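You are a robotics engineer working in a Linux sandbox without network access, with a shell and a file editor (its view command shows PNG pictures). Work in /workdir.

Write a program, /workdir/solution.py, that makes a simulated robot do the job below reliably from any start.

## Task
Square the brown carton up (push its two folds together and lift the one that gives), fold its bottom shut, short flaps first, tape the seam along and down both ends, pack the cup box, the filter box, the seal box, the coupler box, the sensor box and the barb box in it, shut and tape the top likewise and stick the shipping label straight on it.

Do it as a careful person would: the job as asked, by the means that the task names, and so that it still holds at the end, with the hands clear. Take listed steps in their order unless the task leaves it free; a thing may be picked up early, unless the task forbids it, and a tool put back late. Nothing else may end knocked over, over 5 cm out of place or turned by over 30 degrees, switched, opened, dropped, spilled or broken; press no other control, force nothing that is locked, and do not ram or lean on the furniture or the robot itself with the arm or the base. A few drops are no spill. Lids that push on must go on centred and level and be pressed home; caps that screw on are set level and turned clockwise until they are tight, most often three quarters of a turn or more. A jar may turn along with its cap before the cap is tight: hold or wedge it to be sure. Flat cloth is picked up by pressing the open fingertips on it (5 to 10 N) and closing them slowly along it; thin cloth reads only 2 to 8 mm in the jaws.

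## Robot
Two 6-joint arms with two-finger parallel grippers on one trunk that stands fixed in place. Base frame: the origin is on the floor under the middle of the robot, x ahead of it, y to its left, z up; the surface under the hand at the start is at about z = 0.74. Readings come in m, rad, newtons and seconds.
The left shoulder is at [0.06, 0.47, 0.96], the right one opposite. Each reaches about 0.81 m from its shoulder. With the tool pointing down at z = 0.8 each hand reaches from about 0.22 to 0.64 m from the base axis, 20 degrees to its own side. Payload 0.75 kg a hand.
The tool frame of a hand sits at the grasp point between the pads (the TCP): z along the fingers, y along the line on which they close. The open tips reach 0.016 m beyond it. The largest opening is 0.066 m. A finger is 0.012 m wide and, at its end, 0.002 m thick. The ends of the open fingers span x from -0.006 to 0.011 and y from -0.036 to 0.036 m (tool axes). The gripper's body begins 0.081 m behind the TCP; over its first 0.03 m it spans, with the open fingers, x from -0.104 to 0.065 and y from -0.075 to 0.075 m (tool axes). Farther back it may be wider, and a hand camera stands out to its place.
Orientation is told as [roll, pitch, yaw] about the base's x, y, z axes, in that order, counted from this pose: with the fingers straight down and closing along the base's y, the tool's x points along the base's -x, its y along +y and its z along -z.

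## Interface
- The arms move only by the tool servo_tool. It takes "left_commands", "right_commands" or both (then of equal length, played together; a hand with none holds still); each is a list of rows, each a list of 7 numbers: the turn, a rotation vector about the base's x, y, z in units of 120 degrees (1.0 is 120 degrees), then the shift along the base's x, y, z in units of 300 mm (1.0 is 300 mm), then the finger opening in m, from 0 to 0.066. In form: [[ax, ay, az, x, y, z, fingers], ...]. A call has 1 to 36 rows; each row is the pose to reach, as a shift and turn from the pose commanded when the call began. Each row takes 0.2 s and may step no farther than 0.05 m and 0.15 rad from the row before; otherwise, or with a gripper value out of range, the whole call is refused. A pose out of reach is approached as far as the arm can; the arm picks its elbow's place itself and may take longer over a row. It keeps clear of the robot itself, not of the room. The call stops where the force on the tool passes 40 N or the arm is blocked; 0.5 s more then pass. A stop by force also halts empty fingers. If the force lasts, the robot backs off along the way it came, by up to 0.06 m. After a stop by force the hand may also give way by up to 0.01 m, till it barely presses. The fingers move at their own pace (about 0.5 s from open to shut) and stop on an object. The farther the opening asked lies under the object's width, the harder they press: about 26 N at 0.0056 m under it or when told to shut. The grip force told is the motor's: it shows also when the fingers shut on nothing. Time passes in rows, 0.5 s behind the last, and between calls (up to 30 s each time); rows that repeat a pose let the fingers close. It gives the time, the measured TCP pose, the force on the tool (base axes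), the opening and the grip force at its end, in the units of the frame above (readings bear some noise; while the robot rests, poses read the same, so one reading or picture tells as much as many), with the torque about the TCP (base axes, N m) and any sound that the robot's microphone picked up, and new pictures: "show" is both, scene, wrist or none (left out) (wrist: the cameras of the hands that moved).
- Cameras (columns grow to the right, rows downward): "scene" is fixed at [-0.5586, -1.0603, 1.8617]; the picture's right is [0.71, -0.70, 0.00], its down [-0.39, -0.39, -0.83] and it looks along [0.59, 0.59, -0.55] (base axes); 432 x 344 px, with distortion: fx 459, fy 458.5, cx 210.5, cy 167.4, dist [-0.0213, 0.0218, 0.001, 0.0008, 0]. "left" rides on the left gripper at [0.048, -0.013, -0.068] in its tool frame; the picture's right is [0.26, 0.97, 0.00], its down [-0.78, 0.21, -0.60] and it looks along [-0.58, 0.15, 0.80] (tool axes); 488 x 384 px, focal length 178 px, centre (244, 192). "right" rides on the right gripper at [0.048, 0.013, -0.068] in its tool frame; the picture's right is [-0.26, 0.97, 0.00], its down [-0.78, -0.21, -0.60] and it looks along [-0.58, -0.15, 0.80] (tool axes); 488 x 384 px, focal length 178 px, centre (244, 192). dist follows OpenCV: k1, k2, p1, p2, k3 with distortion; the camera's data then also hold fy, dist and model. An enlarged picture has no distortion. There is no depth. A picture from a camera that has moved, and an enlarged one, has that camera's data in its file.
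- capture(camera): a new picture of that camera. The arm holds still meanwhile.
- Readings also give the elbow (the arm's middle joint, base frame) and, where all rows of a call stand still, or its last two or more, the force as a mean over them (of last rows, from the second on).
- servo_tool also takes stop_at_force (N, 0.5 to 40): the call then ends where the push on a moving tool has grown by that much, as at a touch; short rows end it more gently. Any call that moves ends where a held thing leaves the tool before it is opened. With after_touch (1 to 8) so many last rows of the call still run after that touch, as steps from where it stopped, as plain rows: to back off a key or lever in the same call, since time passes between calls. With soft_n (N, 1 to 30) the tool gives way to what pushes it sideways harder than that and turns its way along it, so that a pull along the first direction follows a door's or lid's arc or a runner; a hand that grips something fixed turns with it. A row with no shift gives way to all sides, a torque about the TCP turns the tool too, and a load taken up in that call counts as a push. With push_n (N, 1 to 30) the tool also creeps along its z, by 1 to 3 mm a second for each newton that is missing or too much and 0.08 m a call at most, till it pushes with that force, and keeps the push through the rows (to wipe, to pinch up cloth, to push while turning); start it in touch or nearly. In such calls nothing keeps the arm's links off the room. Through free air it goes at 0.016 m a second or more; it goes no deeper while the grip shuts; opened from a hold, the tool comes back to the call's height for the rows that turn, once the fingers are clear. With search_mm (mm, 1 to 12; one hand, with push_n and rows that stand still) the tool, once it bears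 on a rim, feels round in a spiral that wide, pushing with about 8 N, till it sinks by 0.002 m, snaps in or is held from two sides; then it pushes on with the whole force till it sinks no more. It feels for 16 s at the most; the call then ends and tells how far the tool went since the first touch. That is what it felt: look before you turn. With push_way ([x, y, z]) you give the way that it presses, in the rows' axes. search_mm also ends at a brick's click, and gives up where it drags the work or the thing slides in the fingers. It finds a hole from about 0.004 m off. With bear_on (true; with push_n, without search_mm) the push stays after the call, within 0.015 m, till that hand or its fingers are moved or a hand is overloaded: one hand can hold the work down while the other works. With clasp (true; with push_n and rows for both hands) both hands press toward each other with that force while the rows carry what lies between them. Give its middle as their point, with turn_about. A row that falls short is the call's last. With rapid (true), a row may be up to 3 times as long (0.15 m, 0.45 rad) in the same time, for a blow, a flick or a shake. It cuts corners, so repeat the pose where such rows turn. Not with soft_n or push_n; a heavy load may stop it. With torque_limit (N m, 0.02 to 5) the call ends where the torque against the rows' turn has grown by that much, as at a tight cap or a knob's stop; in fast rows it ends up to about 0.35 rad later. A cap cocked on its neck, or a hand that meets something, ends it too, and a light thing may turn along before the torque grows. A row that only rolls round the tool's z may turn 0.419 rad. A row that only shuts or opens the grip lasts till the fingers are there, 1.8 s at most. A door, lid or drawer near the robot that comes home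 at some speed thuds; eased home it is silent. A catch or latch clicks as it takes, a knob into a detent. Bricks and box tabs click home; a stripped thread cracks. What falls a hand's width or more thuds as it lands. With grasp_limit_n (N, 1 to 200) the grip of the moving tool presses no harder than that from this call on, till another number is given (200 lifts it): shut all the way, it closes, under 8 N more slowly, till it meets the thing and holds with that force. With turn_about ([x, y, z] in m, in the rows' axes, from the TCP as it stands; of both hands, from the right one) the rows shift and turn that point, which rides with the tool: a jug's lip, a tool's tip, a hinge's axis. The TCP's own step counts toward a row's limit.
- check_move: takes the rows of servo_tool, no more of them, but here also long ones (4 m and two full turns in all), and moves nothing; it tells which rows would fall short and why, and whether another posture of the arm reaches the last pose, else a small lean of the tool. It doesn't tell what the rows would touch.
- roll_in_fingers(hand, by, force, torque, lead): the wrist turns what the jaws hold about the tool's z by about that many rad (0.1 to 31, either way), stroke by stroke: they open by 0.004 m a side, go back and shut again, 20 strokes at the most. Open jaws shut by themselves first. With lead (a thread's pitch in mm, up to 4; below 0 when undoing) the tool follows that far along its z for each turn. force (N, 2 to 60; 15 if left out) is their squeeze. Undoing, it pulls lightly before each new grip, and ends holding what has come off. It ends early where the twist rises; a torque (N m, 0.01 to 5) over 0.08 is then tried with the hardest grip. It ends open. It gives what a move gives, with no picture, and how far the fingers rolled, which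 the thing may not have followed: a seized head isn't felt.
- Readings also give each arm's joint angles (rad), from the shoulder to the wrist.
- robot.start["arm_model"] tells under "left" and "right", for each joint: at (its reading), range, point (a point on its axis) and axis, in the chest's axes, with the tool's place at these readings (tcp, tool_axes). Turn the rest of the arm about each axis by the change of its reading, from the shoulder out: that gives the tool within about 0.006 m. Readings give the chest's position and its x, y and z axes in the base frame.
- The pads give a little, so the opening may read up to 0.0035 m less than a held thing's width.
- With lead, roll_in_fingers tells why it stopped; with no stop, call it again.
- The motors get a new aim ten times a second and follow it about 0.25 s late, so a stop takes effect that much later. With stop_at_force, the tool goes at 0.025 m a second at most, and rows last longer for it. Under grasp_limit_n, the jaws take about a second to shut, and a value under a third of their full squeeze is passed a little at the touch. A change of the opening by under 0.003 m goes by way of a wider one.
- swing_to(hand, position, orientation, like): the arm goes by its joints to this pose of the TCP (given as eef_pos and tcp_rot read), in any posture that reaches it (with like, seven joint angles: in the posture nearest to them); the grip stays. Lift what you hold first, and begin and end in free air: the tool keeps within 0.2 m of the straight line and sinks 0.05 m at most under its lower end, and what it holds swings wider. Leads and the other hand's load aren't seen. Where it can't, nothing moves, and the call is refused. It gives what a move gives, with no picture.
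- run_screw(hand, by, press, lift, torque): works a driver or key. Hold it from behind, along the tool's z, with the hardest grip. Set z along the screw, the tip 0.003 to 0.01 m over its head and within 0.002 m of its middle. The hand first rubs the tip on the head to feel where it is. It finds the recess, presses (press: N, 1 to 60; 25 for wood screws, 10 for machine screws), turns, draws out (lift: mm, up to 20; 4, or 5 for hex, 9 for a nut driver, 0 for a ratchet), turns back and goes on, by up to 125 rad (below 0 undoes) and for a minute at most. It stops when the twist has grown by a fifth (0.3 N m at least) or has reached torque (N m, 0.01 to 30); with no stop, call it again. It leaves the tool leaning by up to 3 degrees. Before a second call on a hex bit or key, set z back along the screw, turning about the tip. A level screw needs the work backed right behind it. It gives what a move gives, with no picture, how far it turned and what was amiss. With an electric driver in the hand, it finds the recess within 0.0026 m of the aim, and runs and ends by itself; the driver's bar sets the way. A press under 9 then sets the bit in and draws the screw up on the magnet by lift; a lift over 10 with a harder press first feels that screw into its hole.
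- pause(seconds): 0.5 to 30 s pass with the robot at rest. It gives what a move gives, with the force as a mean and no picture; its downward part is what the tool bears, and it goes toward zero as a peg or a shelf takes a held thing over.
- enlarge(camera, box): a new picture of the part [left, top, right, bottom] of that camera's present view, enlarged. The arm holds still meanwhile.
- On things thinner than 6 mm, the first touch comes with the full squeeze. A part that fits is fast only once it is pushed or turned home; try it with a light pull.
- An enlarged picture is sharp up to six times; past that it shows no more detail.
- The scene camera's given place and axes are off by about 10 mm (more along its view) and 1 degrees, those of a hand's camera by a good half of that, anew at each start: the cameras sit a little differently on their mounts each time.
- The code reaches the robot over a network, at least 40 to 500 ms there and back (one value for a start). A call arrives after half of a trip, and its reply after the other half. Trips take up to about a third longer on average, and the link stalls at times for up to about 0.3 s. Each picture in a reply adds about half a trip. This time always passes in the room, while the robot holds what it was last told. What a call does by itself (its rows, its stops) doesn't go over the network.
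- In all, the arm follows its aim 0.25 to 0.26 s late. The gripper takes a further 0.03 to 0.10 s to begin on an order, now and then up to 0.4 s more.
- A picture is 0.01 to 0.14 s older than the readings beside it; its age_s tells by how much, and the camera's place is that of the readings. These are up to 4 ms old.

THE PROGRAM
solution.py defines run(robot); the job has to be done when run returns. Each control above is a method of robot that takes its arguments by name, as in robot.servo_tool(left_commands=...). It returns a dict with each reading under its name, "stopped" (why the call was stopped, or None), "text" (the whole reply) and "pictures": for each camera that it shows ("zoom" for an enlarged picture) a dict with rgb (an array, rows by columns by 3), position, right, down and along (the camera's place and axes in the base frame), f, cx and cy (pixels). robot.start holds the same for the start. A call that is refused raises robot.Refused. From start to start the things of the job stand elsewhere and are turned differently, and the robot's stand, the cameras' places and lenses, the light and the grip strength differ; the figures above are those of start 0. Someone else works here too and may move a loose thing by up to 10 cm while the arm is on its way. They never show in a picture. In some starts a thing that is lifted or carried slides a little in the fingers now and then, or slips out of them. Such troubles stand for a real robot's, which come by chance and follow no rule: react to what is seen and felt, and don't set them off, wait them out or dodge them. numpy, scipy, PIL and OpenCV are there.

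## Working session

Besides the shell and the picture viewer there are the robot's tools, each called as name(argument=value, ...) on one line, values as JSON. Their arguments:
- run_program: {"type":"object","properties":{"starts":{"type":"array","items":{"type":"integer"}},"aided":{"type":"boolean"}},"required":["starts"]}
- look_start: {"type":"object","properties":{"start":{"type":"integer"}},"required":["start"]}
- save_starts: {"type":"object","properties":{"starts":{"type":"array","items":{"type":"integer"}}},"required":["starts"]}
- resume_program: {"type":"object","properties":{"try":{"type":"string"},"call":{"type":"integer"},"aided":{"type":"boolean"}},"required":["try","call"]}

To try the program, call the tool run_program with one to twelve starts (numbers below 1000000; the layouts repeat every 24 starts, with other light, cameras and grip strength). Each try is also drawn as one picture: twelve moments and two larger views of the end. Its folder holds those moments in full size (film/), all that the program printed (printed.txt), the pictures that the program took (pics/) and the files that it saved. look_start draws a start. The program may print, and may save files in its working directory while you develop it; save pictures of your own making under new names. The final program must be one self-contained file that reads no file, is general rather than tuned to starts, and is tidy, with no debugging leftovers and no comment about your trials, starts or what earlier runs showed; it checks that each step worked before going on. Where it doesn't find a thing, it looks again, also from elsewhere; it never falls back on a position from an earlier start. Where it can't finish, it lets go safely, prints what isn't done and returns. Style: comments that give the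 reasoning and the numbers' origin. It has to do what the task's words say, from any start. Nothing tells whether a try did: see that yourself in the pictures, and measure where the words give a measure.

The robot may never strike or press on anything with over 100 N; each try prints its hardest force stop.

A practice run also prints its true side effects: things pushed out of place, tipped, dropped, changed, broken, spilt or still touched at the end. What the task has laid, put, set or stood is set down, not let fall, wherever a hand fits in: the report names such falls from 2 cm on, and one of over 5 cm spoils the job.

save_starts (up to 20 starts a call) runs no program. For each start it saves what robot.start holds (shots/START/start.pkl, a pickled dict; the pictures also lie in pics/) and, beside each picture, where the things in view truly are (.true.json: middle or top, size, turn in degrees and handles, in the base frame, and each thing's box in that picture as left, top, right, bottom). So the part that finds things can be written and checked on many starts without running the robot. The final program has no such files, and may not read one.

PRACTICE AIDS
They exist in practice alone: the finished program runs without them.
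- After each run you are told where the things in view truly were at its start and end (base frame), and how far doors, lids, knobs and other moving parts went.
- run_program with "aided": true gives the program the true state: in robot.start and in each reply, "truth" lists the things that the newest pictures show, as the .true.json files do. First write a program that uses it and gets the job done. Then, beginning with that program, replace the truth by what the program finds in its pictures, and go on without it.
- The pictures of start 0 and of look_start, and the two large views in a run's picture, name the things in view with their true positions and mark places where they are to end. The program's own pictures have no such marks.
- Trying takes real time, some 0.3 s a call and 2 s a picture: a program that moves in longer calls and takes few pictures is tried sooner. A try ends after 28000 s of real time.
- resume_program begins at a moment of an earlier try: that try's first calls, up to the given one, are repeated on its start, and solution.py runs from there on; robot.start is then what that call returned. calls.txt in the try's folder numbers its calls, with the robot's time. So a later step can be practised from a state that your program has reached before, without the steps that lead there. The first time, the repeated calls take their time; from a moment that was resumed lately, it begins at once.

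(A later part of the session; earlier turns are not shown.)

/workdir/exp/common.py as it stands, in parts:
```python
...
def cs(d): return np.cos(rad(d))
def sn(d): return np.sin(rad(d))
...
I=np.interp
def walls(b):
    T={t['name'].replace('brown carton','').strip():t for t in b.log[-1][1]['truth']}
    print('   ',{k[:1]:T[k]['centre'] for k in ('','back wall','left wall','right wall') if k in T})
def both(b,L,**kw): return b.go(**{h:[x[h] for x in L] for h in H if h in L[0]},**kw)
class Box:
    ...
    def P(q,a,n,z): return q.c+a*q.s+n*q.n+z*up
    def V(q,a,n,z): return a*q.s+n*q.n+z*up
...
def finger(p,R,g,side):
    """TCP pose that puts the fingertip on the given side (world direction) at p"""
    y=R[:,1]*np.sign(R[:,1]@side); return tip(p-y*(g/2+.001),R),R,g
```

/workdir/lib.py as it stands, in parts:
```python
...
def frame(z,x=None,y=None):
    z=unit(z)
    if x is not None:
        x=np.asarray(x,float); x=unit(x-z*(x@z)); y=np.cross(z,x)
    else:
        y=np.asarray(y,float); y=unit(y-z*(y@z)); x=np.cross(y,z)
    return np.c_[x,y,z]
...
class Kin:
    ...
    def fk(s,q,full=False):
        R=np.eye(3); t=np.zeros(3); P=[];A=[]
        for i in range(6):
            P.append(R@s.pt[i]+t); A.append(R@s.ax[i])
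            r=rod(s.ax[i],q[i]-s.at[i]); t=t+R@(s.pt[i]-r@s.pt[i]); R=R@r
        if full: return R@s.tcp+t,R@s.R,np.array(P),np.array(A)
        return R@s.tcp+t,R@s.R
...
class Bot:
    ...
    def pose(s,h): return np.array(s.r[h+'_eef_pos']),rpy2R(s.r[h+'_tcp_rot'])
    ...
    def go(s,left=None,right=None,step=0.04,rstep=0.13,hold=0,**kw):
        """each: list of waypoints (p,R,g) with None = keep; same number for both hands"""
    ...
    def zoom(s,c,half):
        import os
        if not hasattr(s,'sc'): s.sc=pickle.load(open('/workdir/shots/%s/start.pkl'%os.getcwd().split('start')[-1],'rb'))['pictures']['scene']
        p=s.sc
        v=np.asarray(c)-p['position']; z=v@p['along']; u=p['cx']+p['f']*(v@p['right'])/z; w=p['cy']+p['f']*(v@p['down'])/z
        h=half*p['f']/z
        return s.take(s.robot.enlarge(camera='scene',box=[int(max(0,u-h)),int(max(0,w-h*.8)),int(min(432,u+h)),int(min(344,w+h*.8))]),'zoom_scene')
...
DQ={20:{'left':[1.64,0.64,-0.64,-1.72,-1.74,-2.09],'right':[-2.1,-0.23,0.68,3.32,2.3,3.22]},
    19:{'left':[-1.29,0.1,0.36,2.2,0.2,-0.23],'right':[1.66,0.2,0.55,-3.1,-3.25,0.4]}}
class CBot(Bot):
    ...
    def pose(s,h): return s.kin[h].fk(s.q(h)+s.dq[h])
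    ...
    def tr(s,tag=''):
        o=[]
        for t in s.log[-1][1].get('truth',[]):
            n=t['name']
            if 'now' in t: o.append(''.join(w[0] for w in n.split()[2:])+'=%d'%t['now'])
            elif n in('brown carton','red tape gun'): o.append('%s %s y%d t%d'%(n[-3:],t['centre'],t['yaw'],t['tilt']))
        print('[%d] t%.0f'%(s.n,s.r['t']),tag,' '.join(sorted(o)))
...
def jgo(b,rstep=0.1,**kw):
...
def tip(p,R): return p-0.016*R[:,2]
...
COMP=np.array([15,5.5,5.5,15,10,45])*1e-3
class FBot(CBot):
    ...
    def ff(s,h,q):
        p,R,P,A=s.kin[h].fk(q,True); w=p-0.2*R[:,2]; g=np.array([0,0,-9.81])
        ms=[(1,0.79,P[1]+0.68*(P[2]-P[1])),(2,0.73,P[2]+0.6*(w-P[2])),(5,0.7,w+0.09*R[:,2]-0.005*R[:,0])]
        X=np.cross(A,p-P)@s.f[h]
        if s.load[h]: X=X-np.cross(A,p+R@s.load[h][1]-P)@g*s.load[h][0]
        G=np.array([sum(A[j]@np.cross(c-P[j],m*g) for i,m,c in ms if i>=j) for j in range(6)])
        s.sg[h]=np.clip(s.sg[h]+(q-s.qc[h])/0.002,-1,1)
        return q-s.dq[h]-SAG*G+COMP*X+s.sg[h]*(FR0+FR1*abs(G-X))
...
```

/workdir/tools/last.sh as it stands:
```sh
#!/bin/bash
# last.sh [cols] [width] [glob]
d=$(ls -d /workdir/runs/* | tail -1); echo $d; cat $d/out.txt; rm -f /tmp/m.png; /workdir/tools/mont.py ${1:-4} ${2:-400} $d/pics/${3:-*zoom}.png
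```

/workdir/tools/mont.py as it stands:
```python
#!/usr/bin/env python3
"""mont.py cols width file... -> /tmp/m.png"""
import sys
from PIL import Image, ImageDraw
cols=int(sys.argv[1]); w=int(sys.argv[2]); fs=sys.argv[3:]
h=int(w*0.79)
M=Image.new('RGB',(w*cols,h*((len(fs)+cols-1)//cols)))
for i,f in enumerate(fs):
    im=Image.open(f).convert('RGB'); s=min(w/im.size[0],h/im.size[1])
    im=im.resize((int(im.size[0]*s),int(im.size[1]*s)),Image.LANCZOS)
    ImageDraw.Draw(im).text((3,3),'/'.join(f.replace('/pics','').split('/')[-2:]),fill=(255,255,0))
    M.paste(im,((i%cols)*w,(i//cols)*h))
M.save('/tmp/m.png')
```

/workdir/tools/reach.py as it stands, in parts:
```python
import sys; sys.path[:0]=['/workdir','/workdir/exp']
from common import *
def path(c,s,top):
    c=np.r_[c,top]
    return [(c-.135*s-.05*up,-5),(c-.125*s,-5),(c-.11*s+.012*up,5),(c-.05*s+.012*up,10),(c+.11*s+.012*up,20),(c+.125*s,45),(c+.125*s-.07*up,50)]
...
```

resume_program(try="025_start20", call=46, aided=true)

```text
start 20: the program crashed; ended at 109 s after 10 calls; force stops 0; side effects: none; picture: runs/026_start20/film.png
truly, at the start (base frame, m): brown carton middle [0.409, 0.059, 0.742], turned -74.0 degrees; cup box middle [0.599, 0.407, 0.765], turned 135.0 degrees; brown carton inside top [0.369, 0.047, 0.823], turned -74.0 degrees; filter box middle [0.535, 0.478, 0.765], turned 128.0 degrees; seal box middle [0.539, 0.354, 0.765], turned 130.0 degrees; coupler box middle [0.475, 0.425, 0.765], turned 137.0 degrees; sensor box middle [0.479, 0.3, 0.765], turned 136.0 degrees; barb box middle [0.416, 0.372, 0.765], turned 129.0 degrees; shipping label middle [0.409, -0.455, 0.815], turned -89.0 degrees; brown carton front bottom flap middle [0.324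, 0.034, 0.742], turned to 0.0 degrees (shut 90.0, open 0.0); brown carton left bottom flap middle [0.319, 0.064, 0.748], turned to 0.0 degrees (shut 90.0, open 0.0); brown carton back bottom flap middle [0.369, -0.119, 0.751], turned to 0.0 degrees (shut 90.0, open 0.0); brown carton left wall middle [0.401, 0.088, 0.748], turned to 2.0 degrees (shut 90.0, open 0.0); brown carton back wall middle [0.454, -0.094, 0.751], turned to 178.0 degrees (shut 90.0, open 0.0); parts board middle [0.513, 0.395, 0.744], turned 132.0 degrees; brown carton left top flap middle [0.482, 0.112, 0.748], turned to 0.0 degrees (shut 90.0, open 0.0)
truly, at the end (base frame, m): brown carton middle [0.342, -0.1, 0.869], turned -35.0 degrees; cup box middle [0.599, 0.407, 0.765], turned 135.0 degrees; brown carton inside top [0.388, -0.033, 0.911], turned -35.0 degrees; filter box middle [0.535, 0.478, 0.765], turned 128.0 degrees; seal box middle [0.539, 0.354, 0.765], turned 130.0 degrees; coupler box middle [0.475, 0.425, 0.765], turned 137.0 degrees; sensor box middle [0.479, 0.3, 0.765], turned 136.0 degrees; barb box middle [0.416, 0.372, 0.765], turned 129.0 degrees; shipping label middle [0.409, -0.455, 0.815], turned -89.0 degrees; brown carton right bottom flap middle [0.48, -0.096, 0.954], turned to 0.6 degrees (shut 90.0, open 0.0); brown carton left bottom flap middle [0.295, 0.031, 0.954], turned to -1.3 degrees (shut 90.0, open 0.0); brown carton front bottom flap middle [0.342, -0.1, 0.958], turned to 0.1 degrees (shut 90.0, open 0.0); brown carton back bottom flap middle [0.434, 0.035, 0.958], turned to 0.0 degrees (shut 90.0, open 0.0); brown carton right wall middle [0.48, -0.096, 0.869], turned to 90.1 degrees (shut 90.0, open 0.0); brown carton left wall middle [0.296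, 0.031, 0.869], turned to 90.1 degrees (shut 90.0, open 0.0); brown carton back wall middle [0.434, 0.035, 0.869], turned to 89.9 degrees (shut 90.0, open 0.0)
truly, parts that move: brown carton front bottom flap turns from 90 (shut) to 0 (open) degrees: 0 at the start, 0 to 0.1 on the way, 0.1 at the end; brown carton left bottom flap turns from 90 (shut) to 0 (open) degrees: 0 at the start, -1.7 to 0 on the way, -1.3 at the end; brown carton back bottom flap turns from 90 (shut) to 0 (open) degrees: 0 at the start, 0 to 0 on the way, 0 at the end; brown carton left wall turns from 90 (shut) to 0 (open) degrees: 2 at the start, 2 to 93 on the way, 90.1 at the end; brown carton back wall turns from 90 (shut) to 0 (open) degrees: 178 at the start, 87 to 178 on the way, 89.9 at the end; brown carton left top flap turns from 90 (shut) to 0 (open) degrees: 0 at the start, 0 to 0 on the way, -0 at the end; brown carton right wall turns from 90 (shut) to 0 (open) degrees: 83.8 at the start, 83.8 to 93 on the way, 90.1 at the end; brown carton right bottom flap turns from 90 (shut) to 0 (open) degrees: -0 at the start, -0 to 1.1 on the way, 0.6 at the end
Traceback (most recent call last):
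  File "solution.py", line 21, in run
    jgo(b,**sh(0,.015,.07)); both(b,[sh(0,.015)],step=.02)
    ~~~^^^^^^^^^^^^^^^^^^^^
  File "/workdir/lib.py", line 197, in jgo
    print('jgo',h,q.round(2))
                  ^^^^^^^
AttributeError: 'NoneType' object has no attribute 'round'
```

```bash
cd /workdir && cat > tools/l.sh <<'E'
#!/bin/bash
/workdir/tools/last.sh ${1:-5} ${2:-310} "${3:-*zoom}" | sed 's/[bflr][bt]f=0 //g' | cut -c1-150
E
chmod +x tools/l.sh; tools/l.sh
```

```text
/workdir/runs/026_start20
jgo left [ 0.83  0.34  1.2  -0.19  1.42  0.82]
jgo right [ 0.89  0.47  1.   -0.21  1.51  0.91]
[51]  l 421 131 977 | d 0 -1 -1 | F 2 -1 4 | g 2.6
[51]  r 416 -91 978 | d -1 0 0 | F 0 0 1 | g 2.4
[52] t100  bw=89 lw=90 rw=90 ton [0.337, 0.025, 0.869] y-91 t90
[55]  l 298 24 1039 | d -1 0 1 | F -4 7 -3 | g 40.1
[55]  r 482 -103 1038 | d 1 1 0 | F -5 -4 -2 | g 40.5
[56] t109  bw=89 lbf=-1 lw=90 rw=90 ton [0.342, -0.1, 0.869] y-35 t90
    {'': [0.342, -0.1, 0.869], 'b': [0.434, 0.035, 0.869], 'l': [0.296, 0.031, 0.869], 'r': [0.48, -0.096, 0.869]}
jgo left [ 1.12  0.22  1.32 -0.1   1.16 -1.07]
```

View /tmp/m.png

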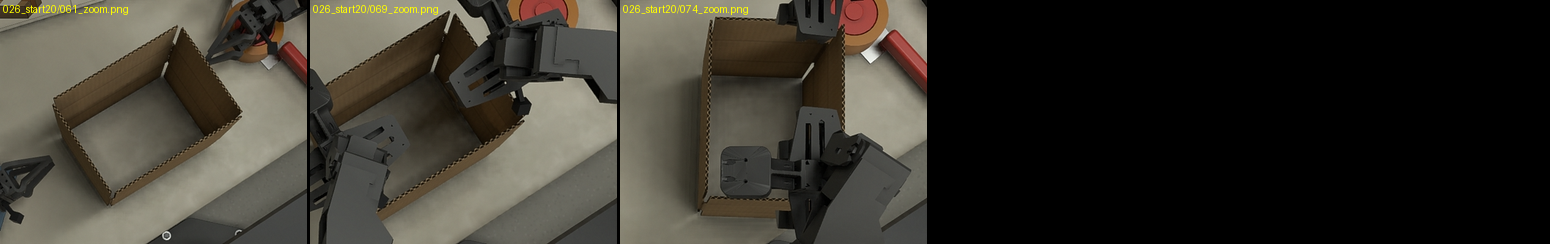

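```bash
cd /workdir && python - <<'E'
s=open('solution.py').read()
a=s.index("    def pinch"); c=s.index("    RL=B.R")
s=s[:a]+"    B=Box([.388,-.0325],145.3,.9165)\n"+s[c:]
s=s.replace("('025_start20',46)","('026_start20',56)")
s=s.replace("    def sh(a,d=0,z=0):\n","    def sh(a,d=0,z=0):\n        RR=B.R(I(a,[0,80],[0,-25]),I(a,[20,80],[-32,-17]),-B.n)\n")
s=s.replace("sh(0,.015,.07)","sh(0,.015,.04)")
open('solution.py','w').write(s)
E
```

```text
(no output)
```

resume_program(try="026_start20", call=56, aided=true)

```text
start 20: the program ran to its end; ended at 165 s after 22 calls; force stops 0; side effects: carton left bottom is still touched; carton front bottom is still touched; picture: runs/027_start20/film.png
truly, at the start (base frame, m): brown carton middle [0.409, 0.059, 0.742], turned -74.0 degrees; cup box middle [0.599, 0.407, 0.765], turned 135.0 degrees; brown carton inside top [0.369, 0.047, 0.823], turned -74.0 degrees; filter box middle [0.535, 0.478, 0.765], turned 128.0 degrees; seal box middle [0.539, 0.354, 0.765], turned 130.0 degrees; coupler box middle [0.475, 0.425, 0.765], turned 137.0 degrees; sensor box middle [0.479, 0.3, 0.765], turned 136.0 degrees; barb box middle [0.416, 0.372, 0.765], turned 129.0 degrees; shipping label middle [0.409, -0.455, 0.815], turned -89.0 degrees; brown carton front bottom flap middle [0.324, 0.034, 0.742], turned to 0.0 degrees (shut 90.0, open 0.0); brown carton left bottom flap middle [0.319, 0.064, 0.748], turned to 0.0 degrees (shut 90.0, open 0.0); brown carton back bottom flap middle [0.369, -0.119, 0.751], turned to 0.0 degrees (shut 90.0, open 0.0); brown carton left wall middle [0.401, 0.088, 0.748], turned to 2.0 degrees (shut 90.0, open 0.0); brown carton back wall middle [0.454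, -0.094, 0.751], turned to 178.0 degrees (shut 90.0, open 0.0); parts board middle [0.513, 0.395, 0.744], turned 132.0 degrees; brown carton left top flap middle [0.482, 0.112, 0.748], turned to 0.0 degrees (shut 90.0, open 0.0)
truly, at the end (base frame, m): brown carton middle [0.363, -0.048, 0.869], turned -14.0 degrees; cup box middle [0.599, 0.407, 0.765], turned 135.0 degrees; brown carton inside top [0.383, 0.031, 0.911], turned -14.0 degrees; filter box middle [0.535, 0.478, 0.765], turned 128.0 degrees; seal box middle [0.539, 0.354, 0.765], turned 130.0 degrees; coupler box middle [0.475, 0.425, 0.765], turned 137.0 degrees; sensor box middle [0.479, 0.3, 0.765], turned 136.0 degrees; barb box middle [0.416, 0.372, 0.765], turned 129.0 degrees; shipping label middle [0.409, -0.455, 0.815], turned -89.0 degrees; brown carton left bottom flap middle [0.317, 0.047, 0.92], turned to 80.5 degrees (shut 90.0, open 0.0); brown carton front bottom flap middle [0.363, -0.05, 0.958], turned to -2.1 degrees (shut 90.0, open 0.0); brown carton left wall middle [0.278, 0.059, 0.869], turned to 87.3 degrees (shut 90.0, open 0.0); brown carton back bottom flap middle [0.41, 0.108, 0.959], turned to 1.0 degrees (shut 90.0, open 0.0); brown carton right bottom flap middle [0.473, 0.009, 0.947], turned to 34.4 degrees (shut 90.0, open 0.0); brown carton back wall middle [0.41, 0.109, 0.87], turned to 92.7 degrees (shut 90.0, open 0.0); brown carton front top flap middle [0.363, -0.047, 0.78], turned to 0.7 degrees (shut 90.0, open 0.0)
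truly, parts that move: brown carton front bottom flap turns from 90 (shut) to 0 (open) degrees: 0 at the start, -4.6 to 2.7 on the way, -2.1 at the end; brown carton left bottom flap turns from 90 (shut) to 0 (open) degrees: 0 at the start, -1.7 to 97.2 on the way, 80.5 at the end; brown carton back bottom flap turns from 90 (shut) to 0 (open) degrees: 0 at the start, -1.7 to 1.1 on the way, 1 at the end; brown carton left wall turns from 90 (shut) to 0 (open) degrees: 2 at the start, 2 to 91.7 on the way, 87.3 at the end; brown carton back wall turns from 90 (shut) to 0 (open) degrees: 178 at the start, 88.3 to 178 on the way, 92.7 at the end; brown carton left top flap turns from 90 (shut) to 0 (open) degrees: 0 at the start, 0 to 0 on the way, -0 at the end; brown carton right wall turns from 90 (shut) to 0 (open) degrees: 91.7 at the start, 86.4 to 91.7 on the way, 87.3 at the end; brown carton right bottom flap turns from 90 (shut) to 0 (open) degrees: -0 at the start, -0 to 68.6 on the way, 34.4 at the end
```

```bash
cd /workdir && tools/l.sh
```

```text
/workdir/runs/027_start20
jgo left [ 1.12  0.2   1.45 -0.11  1.05 -1.05]
jgo right [ 0.64  0.39  1.25  0.21  0.98 -0.4 ]
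[60]  l 359 -22 958 | d -2 -4 14 | F -2 1 11 | g 59.7
[60]  r 475 -84 943 | d 19 -13 14 | F -2 -6 7 | g 2.6
[61] t125  bbf=-1 bw=93 fbf=-4 lbf=74 lw=86 rbf=62 rw=86 ton [0.34, -0.099, 0.869] y-35 t90
[62]  l 393 -47 925 | d -6 -3 7 | F -9 11 4 | g 59.0
[62]  r 476 -86 939 | d 19 -15 10 | F 1 -7 5 | g 2.6
[63] t128  bbf=-1 bw=92 fbf=-1 ftf=1 lbf=97 lw=88 rbf=68 rw=88 ton [0.343, -0.103, 0.873] y-35 t90
[64]  l 396 -48 924 | d -3 -4 6 | F -3 2 2 | g 60.3
[64]  r 526 -181 1067 | d 0 -1 17 | F -6 -2 -2 | g 2.6
[65] t130  bbf=-1 btf=2 bw=91 fbf=-1 lbf=95 lw=88 rbf=34 rw=88 ton [0.348, -0.107, 0.869] y-33 t90
jgo right [ 0.76 -0.21  2.36  1.36  0.17 -1.48]
[68]  l 404 -44 922 | d 5 0 5 | F -1 2 2 | g 60.3
[68]  r 384 -95 970 | d 2 -2 1 | F -3 -4 2 | g 20.0
[69] t147  bbf=-1 bw=92 fbf=2 lbf=84 lw=87 rbf=34 rw=87 ton [0.37, -0.069, 0.869] y-18 t90
[70]  l 360 4 1042 | d 0 0 -1 | F 0 0 -2 | g 60.4
[70]  r 384 -93 970 | d 1 0 1 | F -1 -2 1 | g 20.0
[71] t150  bbf=-1 bw=92 fbf=1 lbf=55 lw=87 rbf=34 rw=87 ton [0.362, -0.062, 0.869] y-19 t90
jgo left [0.78 0.13 1.56 0.36 0.82 0.15]
[74]  l 343 1 944 | d 2 -3 8 | F -2 4 5 | g 50.3
[74]  r 394 -78 933 | d 1 0 1 | F 0 -1 2 | g 19.8
[75] t162  bbf=1 bw=92 fbf=-2 lbf=80 lw=87 rbf=34 rw=87 ton [0.363, -0.047, 0.869] y-14 t90
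[77]  l 342 1 943 | d 1 -3 8 | F 0 0 9 | g 50.2
[77]  r 327 -175 1011 | d 2 2 0 | F 2 2 -1 | g 19.9
[78] t165  bbf=1 bw=92 fbf=-2 lbf=80 lw=87 rbf=34 rw=87 ton [0.363, -0.048, 0.869] y-14 t90
    {'': [0.363, -0.048, 0.869], 'b': [0.41, 0.109, 0.87], 'l': [0.278, 0.059, 0.869], 'r': [0.495, 0.003, 0.869]}
```

View /tmp/m.png

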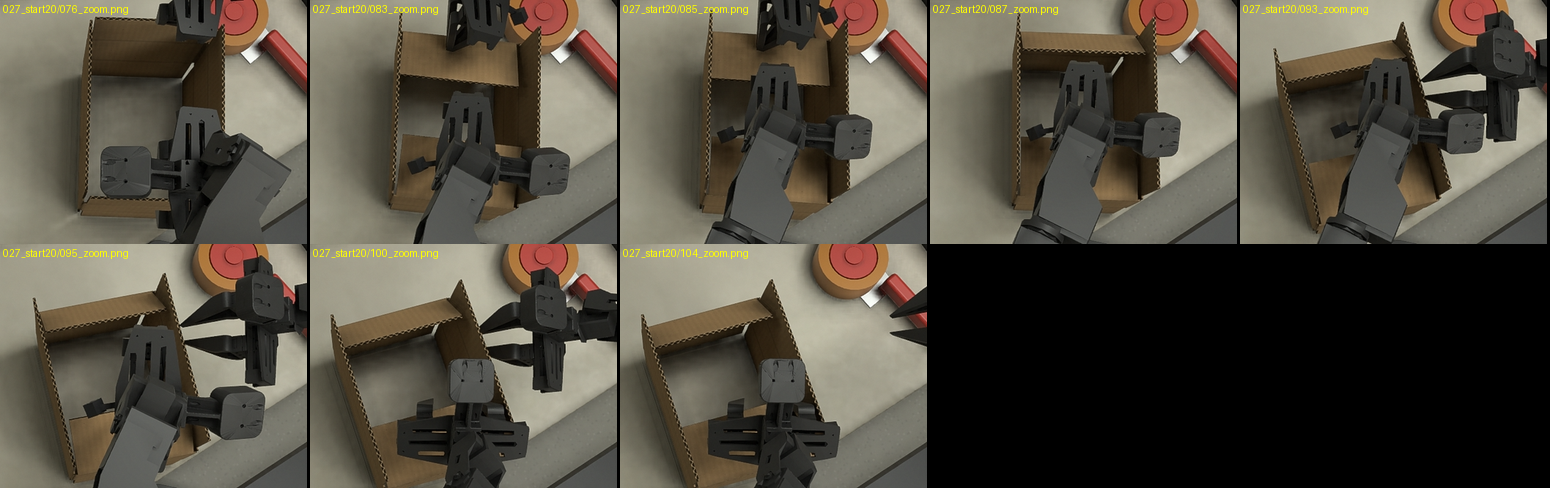

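```bash
cd /workdir
cat >> exp/common.py <<'E'
def fest(b,h):
    q=b.q(h)+b.dq[h]; p,R,P,A=b.kin[h].fk(q,True); Jv=np.cross(A,p-P).T
    return b.f[h]+np.linalg.solve(Jv*COMP@Jv.T,b.cmd[h][0]-p)
def sarc(B,k,a,r,d=0,n=0): return B.P(k*(.1115-r*sn(a)+(.003+d)*cs(a)),n,-.0055+r*cs(a)+(.003+d)*sn(a))
def larc(B,k,a,r,d=0,x=0): return B.P(x,k*(.0815-r*sn(a)+d*cs(a)),r*cs(a)+d*sn(a))
Z3=np.zeros(3)
E
cat > solution.py <<'E'
import sys
sys.path[:0]=["/workdir","/workdir/exp"]
from common import *
def run(robot):
    b=FBot(robot,DQ[20],('026_start20',56))
    B=Box([.388,-.0325],145.3,.9165); M=np.c_[B.s,B.n,up]
    def rep(z=1):
        for h in H: print('   ',h[0],'d',((b.pose(h)[0]-b.cmd[h][0])@M*1e3).round(),'Fest',(fest(b,h)@M).round(1),end='')
        print()
        if z: b.zoom([.39,-.04,.92],.2)
        b.tr()
    g=.06; RL=B.R(42,0,-up); RRf=lambda a:B.R(I(a,[0,80],[0,-25]),I(a,[20,80],[-30,-21]),-B.n)
    def sh(a,d=0,z=0):
        return {'right':finger(sarc(B,-1,a,.06,d,.02)+z*up,RRf(a),g,-B.s),'left':(tip(sarc(B,1,a,.055,d+.003,.02)+z*up,RL),RL,.05)}
    jgo(b,**sh(0,.015,.04)); both(b,[sh(0,.015)],step=.02); both(b,[sh(0)],step=.006)
    for A in ((5,15),(30,45),(60,75,88)):
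        a=A[-1]; f=.16/.06
        both(b,[sh(a) for a in A],step=.006,F={'left':f*B.V(-cs(a),0,-sn(a)),'right':f*B.V(cs(a),0,-sn(a))}); rep(a>80)
    RR=RRf(90)
    b.go(right=[finger(B.P(.045,.02,.018),RR,g,B.s),finger(B.P(.05,.02,0),RR,g,B.s)],step=.006); rep()
    p,R=b.cmd['left']
    b.go(left=[(p+B.V(.02,0,.03),),(p+B.V(.12,0,.06),)],right=(None,),step=.02,F={'left':Z3,'right':-4*up}); rep()
    def pin(a,g,out=0):
        e=B.V(0,-sn(a),cs(a)); z=-(cs(25)*B.s+sn(25)*e); R=frame(z,x=-e)
        return larc(B,1,a,.055,0,.095)-out*z,R,g
    b.go(left=[pin(0,.04,.06)]); b.go(left=[pin(0,.04)],step=.015); b.go(left=pin(0,0),hold=4); rep()
    b.go(left=[pin(a,0) for a in range(0,41,10)],step=.006); rep()
    p,R=b.cmd['right']; b.go(right=[(p-.04*R[:,2],),(p+B.V(0,-.07,.13),),(p+B.V(0,-.2,.13),)],step=.015,F={'right':Z3}); rep()
    b.go(left=[pin(a,0) for a in (50,60)],step=.006); rep(0)
    R2=B.R(0,-40,-up); nf=lambda a,d=0:(tip(larc(B,-1,a,.06,.006+d,.02),R2),R2,.02)
    jgo(b,right=nf(0,.04)); b.go(right=nf(0),step=.01)
    for A in ((5,15),(30,45),(60,75,90)):
        a=A[-1]; f=.22/.06*B.V(0,cs(a),-sn(a))
        b.go(right=[nf(a) for a in A],left=(None,),step=.006,F={'right':f,'left':-f*[1,1,0]}); rep(a>40)
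    walls(b)
E
```

```text
(no output)
```

resume_program(try="026_start20", call=56, aided=true)

```text
start 20: the program ran to its end; ended at 156 s after 28 calls; force stops 0; side effects: carton back bottom is still touched; carton front bottom is still touched; picture: runs/028_start20/film.png
truly, at the start (base frame, m): brown carton middle [0.409, 0.059, 0.742], turned -74.0 degrees; cup box middle [0.599, 0.407, 0.765], turned 135.0 degrees; brown carton inside top [0.369, 0.047, 0.823], turned -74.0 degrees; filter box middle [0.535, 0.478, 0.765], turned 128.0 degrees; seal box middle [0.539, 0.354, 0.765], turned 130.0 degrees; coupler box middle [0.475, 0.425, 0.765], turned 137.0 degrees; sensor box middle [0.479, 0.3, 0.765], turned 136.0 degrees; barb box middle [0.416, 0.372, 0.765], turned 129.0 degrees; shipping label middle [0.409, -0.455, 0.815], turned -89.0 degrees; brown carton front bottom flap middle [0.324, 0.034, 0.742], turned to 0.0 degrees (shut 90.0, open 0.0); brown carton left bottom flap middle [0.319, 0.064, 0.748], turned to 0.0 degrees (shut 90.0, open 0.0); brown carton back bottom flap middle [0.369, -0.119, 0.751], turned to 0.0 degrees (shut 90.0, open 0.0); brown carton left wall middle [0.401, 0.088, 0.748], turned to 2.0 degrees (shut 90.0, open 0.0); brown carton back wall middle [0.454, -0.094, 0.751], turned to 178.0 degrees (shut 90.0, open 0.0); parts board middle [0.513, 0.395, 0.744], turned 132.0 degrees; brown carton left top flap middle [0.482, 0.112, 0.748], turned to 0.0 degrees (shut 90.0, open 0.0)
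truly, at the end (base frame, m): brown carton middle [0.344, -0.095, 0.869], turned -33.0 degrees; cup box middle [0.599, 0.407, 0.765], turned 135.0 degrees; brown carton inside top [0.389, -0.027, 0.911], turned -33.0 degrees; filter box middle [0.535, 0.478, 0.765], turned 128.0 degrees; seal box middle [0.539, 0.354, 0.765], turned 130.0 degrees; coupler box middle [0.475, 0.425, 0.765], turned 137.0 degrees; sensor box middle [0.479, 0.3, 0.765], turned 136.0 degrees; barb box middle [0.416, 0.372, 0.765], turned 129.0 degrees; shipping label middle [0.409, -0.455, 0.815], turned -89.0 degrees; brown carton front bottom flap middle [0.367, -0.061, 0.917], turned to 90.0 degrees (shut 90.0, open 0.0); brown carton left bottom flap middle [0.33, 0.012, 0.913], turned to 89.7 degrees (shut 90.0, open 0.0); brown carton back bottom flap middle [0.416, 0.012, 0.938], turned to 59.4 degrees (shut 90.0, open 0.0); brown carton left wall middle [0.297, 0.035, 0.869], turned to 89.4 degrees (shut 90.0, open 0.0); brown carton right bottom flap middle [0.45, -0.066, 0.913], turned to 89.7 degrees (shut 90.0, open 0.0); brown carton back wall middle [0.436, 0.041, 0.869], turned to 90.6 degrees (shut 90.0, open 0.0); brown carton right wall middle [0.483, -0.088, 0.869], turned to 89.4 degrees (shut 90.0, open 0.0)
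truly, parts that move: brown carton front bottom flap turns from 90 (shut) to 0 (open) degrees: 0 at the start, 0 to 90 on the way, 90 at the end; brown carton left bottom flap turns from 90 (shut) to 0 (open) degrees: 0 at the start, -1.3 to 93.1 on the way, 89.7 at the end; brown carton back bottom flap turns from 90 (shut) to 0 (open) degrees: 0 at the start, -1 to 59.4 on the way, 59.4 at the end; brown carton left wall turns from 90 (shut) to 0 (open) degrees: 2 at the start, 2 to 90.9 on the way, 89.4 at the end; brown carton back wall turns from 90 (shut) to 0 (open) degrees: 178 at the start, 89.1 to 178 on the way, 90.6 at the end; brown carton left top flap turns from 90 (shut) to 0 (open) degrees: 0 at the start, 0 to 0 on the way, -0 at the end; brown carton right bottom flap turns from 90 (shut) to 0 (open) degrees: 0.6 at the start, 0.6 to 97.2 on the way, 89.7 at the end; brown carton right wall turns from 90 (shut) to 0 (open) degrees: 90.1 at the start, 89.4 to 90.9 on the way, 89.4 at the end
```

```bash
cd /workdir && tools/l.sh 4 380
```

```text
/workdir/runs/028_start20
jgo left [ 1.24  0.01  1.88 -0.64  0.73  1.  ]
jgo right [ 0.71  0.41  1.21  0.15  1.02 -0.3 ]
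    l d [ 1. -1. -0.] Fest [-3.9 -0.2 -0.9]    r d [-3. -0. -2.] Fest [ 3.3 -1.4  0.2]
[61] t122  bw=89 lbf=11 lw=90 rbf=10 rw=90 ton [0.339, -0.1, 0.869] y-35 t90
    l d [ 1. -2. -1.] Fest [-2.3  0.6 -1.4]    r d [-5.  0.  2.] Fest [ 2.9 -0.9 -2.4]
[62] t124  bw=89 lbf=40 lw=90 rbf=40 rw=90 ton [0.339, -0.1, 0.869] y-35 t90
    l d [ 1. -2.  1.] Fest [-1.7  0.  -3.5]    r d [-5.  1.  2.] Fest [ 1.2 -1.5 -3. ]
[64] t126  bw=89 lbf=90 lw=90 rbf=89 rw=90 ton [0.339, -0.101, 0.869] y-35 t90
    l d [ 1. -2. -0.] Fest [-0.9  0.3 -2.8]    r d [-0.  1. -0.] Fest [ 0.1 -1.4 -2.2]
[66] t129  bw=89 lbf=90 lw=90 rbf=95 rw=90 ton [0.339, -0.1, 0.869] y-35 t90
    l d [-1.  0.  0.] Fest [1.5 0.6 0.5]    r d [ 1.  0. -3.] Fest [-0.2 -2.3 -2. ]
[68] t131  bw=89 lbf=92 lw=90 rbf=97 rw=90 ton [0.339, -0.1, 0.869] y-35 t90
    l d [ 0. -2.  0.] Fest [0.5 0.6 0. ]    r d [ 1. -0. -3.] Fest [-0.2 -1.7 -2.2]
[72] t136  bbf=-1 bw=89 lbf=92 lw=90 rbf=97 rw=90 ton [0.339, -0.099, 0.869] y-35 t90
    l d [ 0. -1.  2.] Fest [-1. -0. -1.]    r d [ 1. -0. -4.] Fest [-0.3 -2.2 -1.6]
[74] t138  bbf=36 bw=89 lbf=93 lw=90 rbf=97 rw=90 ton [0.339, -0.099, 0.869] y-35 t90
    l d [ 0. -4.  2.] Fest [ 1.   1.3 -0.6]    r d [ 0.  1. -0.] Fest [-0.1 -1.7  0.6]
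[76] t143  bbf=36 bw=89 lbf=86 lw=90 rbf=84 ton [0.338, -0.101, 0.869] y-36 t90
    l d [ 0. -2.  2.] Fest [-0.8  0.1 -1.3]    r d [-0. -0. -1.] Fest [0.1 0.4 0.5]
[77] t145  bbf=56 bw=89 lbf=87 lw=90 rbf=87 ton [0.34, -0.098, 0.869] y-35 t90
jgo right [ 0.96 -0.17  2.17  0.    0.45 -0.  ]
    l d [ 1. -1.  1.] Fest [-1.9 -3.8 -0.8]    r d [-1. -0. -1.] Fest [ 0.2  3.5 -0.6]
[80] t152  bbf=58 bw=90 fbf=12 lbf=87 lw=89 rbf=87 ton [0.343, -0.096, 0.869] y-34 t90
    l d [ 0. -1.  0.] Fest [-0.  -2.4 -0. ]    r d [-1. -1.  0.] Fest [ 0.3  4.  -3.1]
[82] t154  bbf=59 bw=90 fbf=39 lbf=87 lw=89 rbf=87 ton [0.344, -0.095, 0.869] y-33 t90
    l d [-1. -0.  0.] Fest [1.7 0.5 0.4]    r d [-1. -1.  1.] Fest [ 0.1  2.1 -4.8]
[84] t156  bbf=59 bw=90 fbf=90 lbf=89 lw=89 rbf=89 rw=89 ton [0.344, -0.095, 0.869] y-33 t90
    {'': [0.344, -0.095, 0.869], 'b': [0.436, 0.041, 0.869], 'l': [0.297, 0.035, 0.869], 'r': [0.483, -0.088, 0.869]}
```

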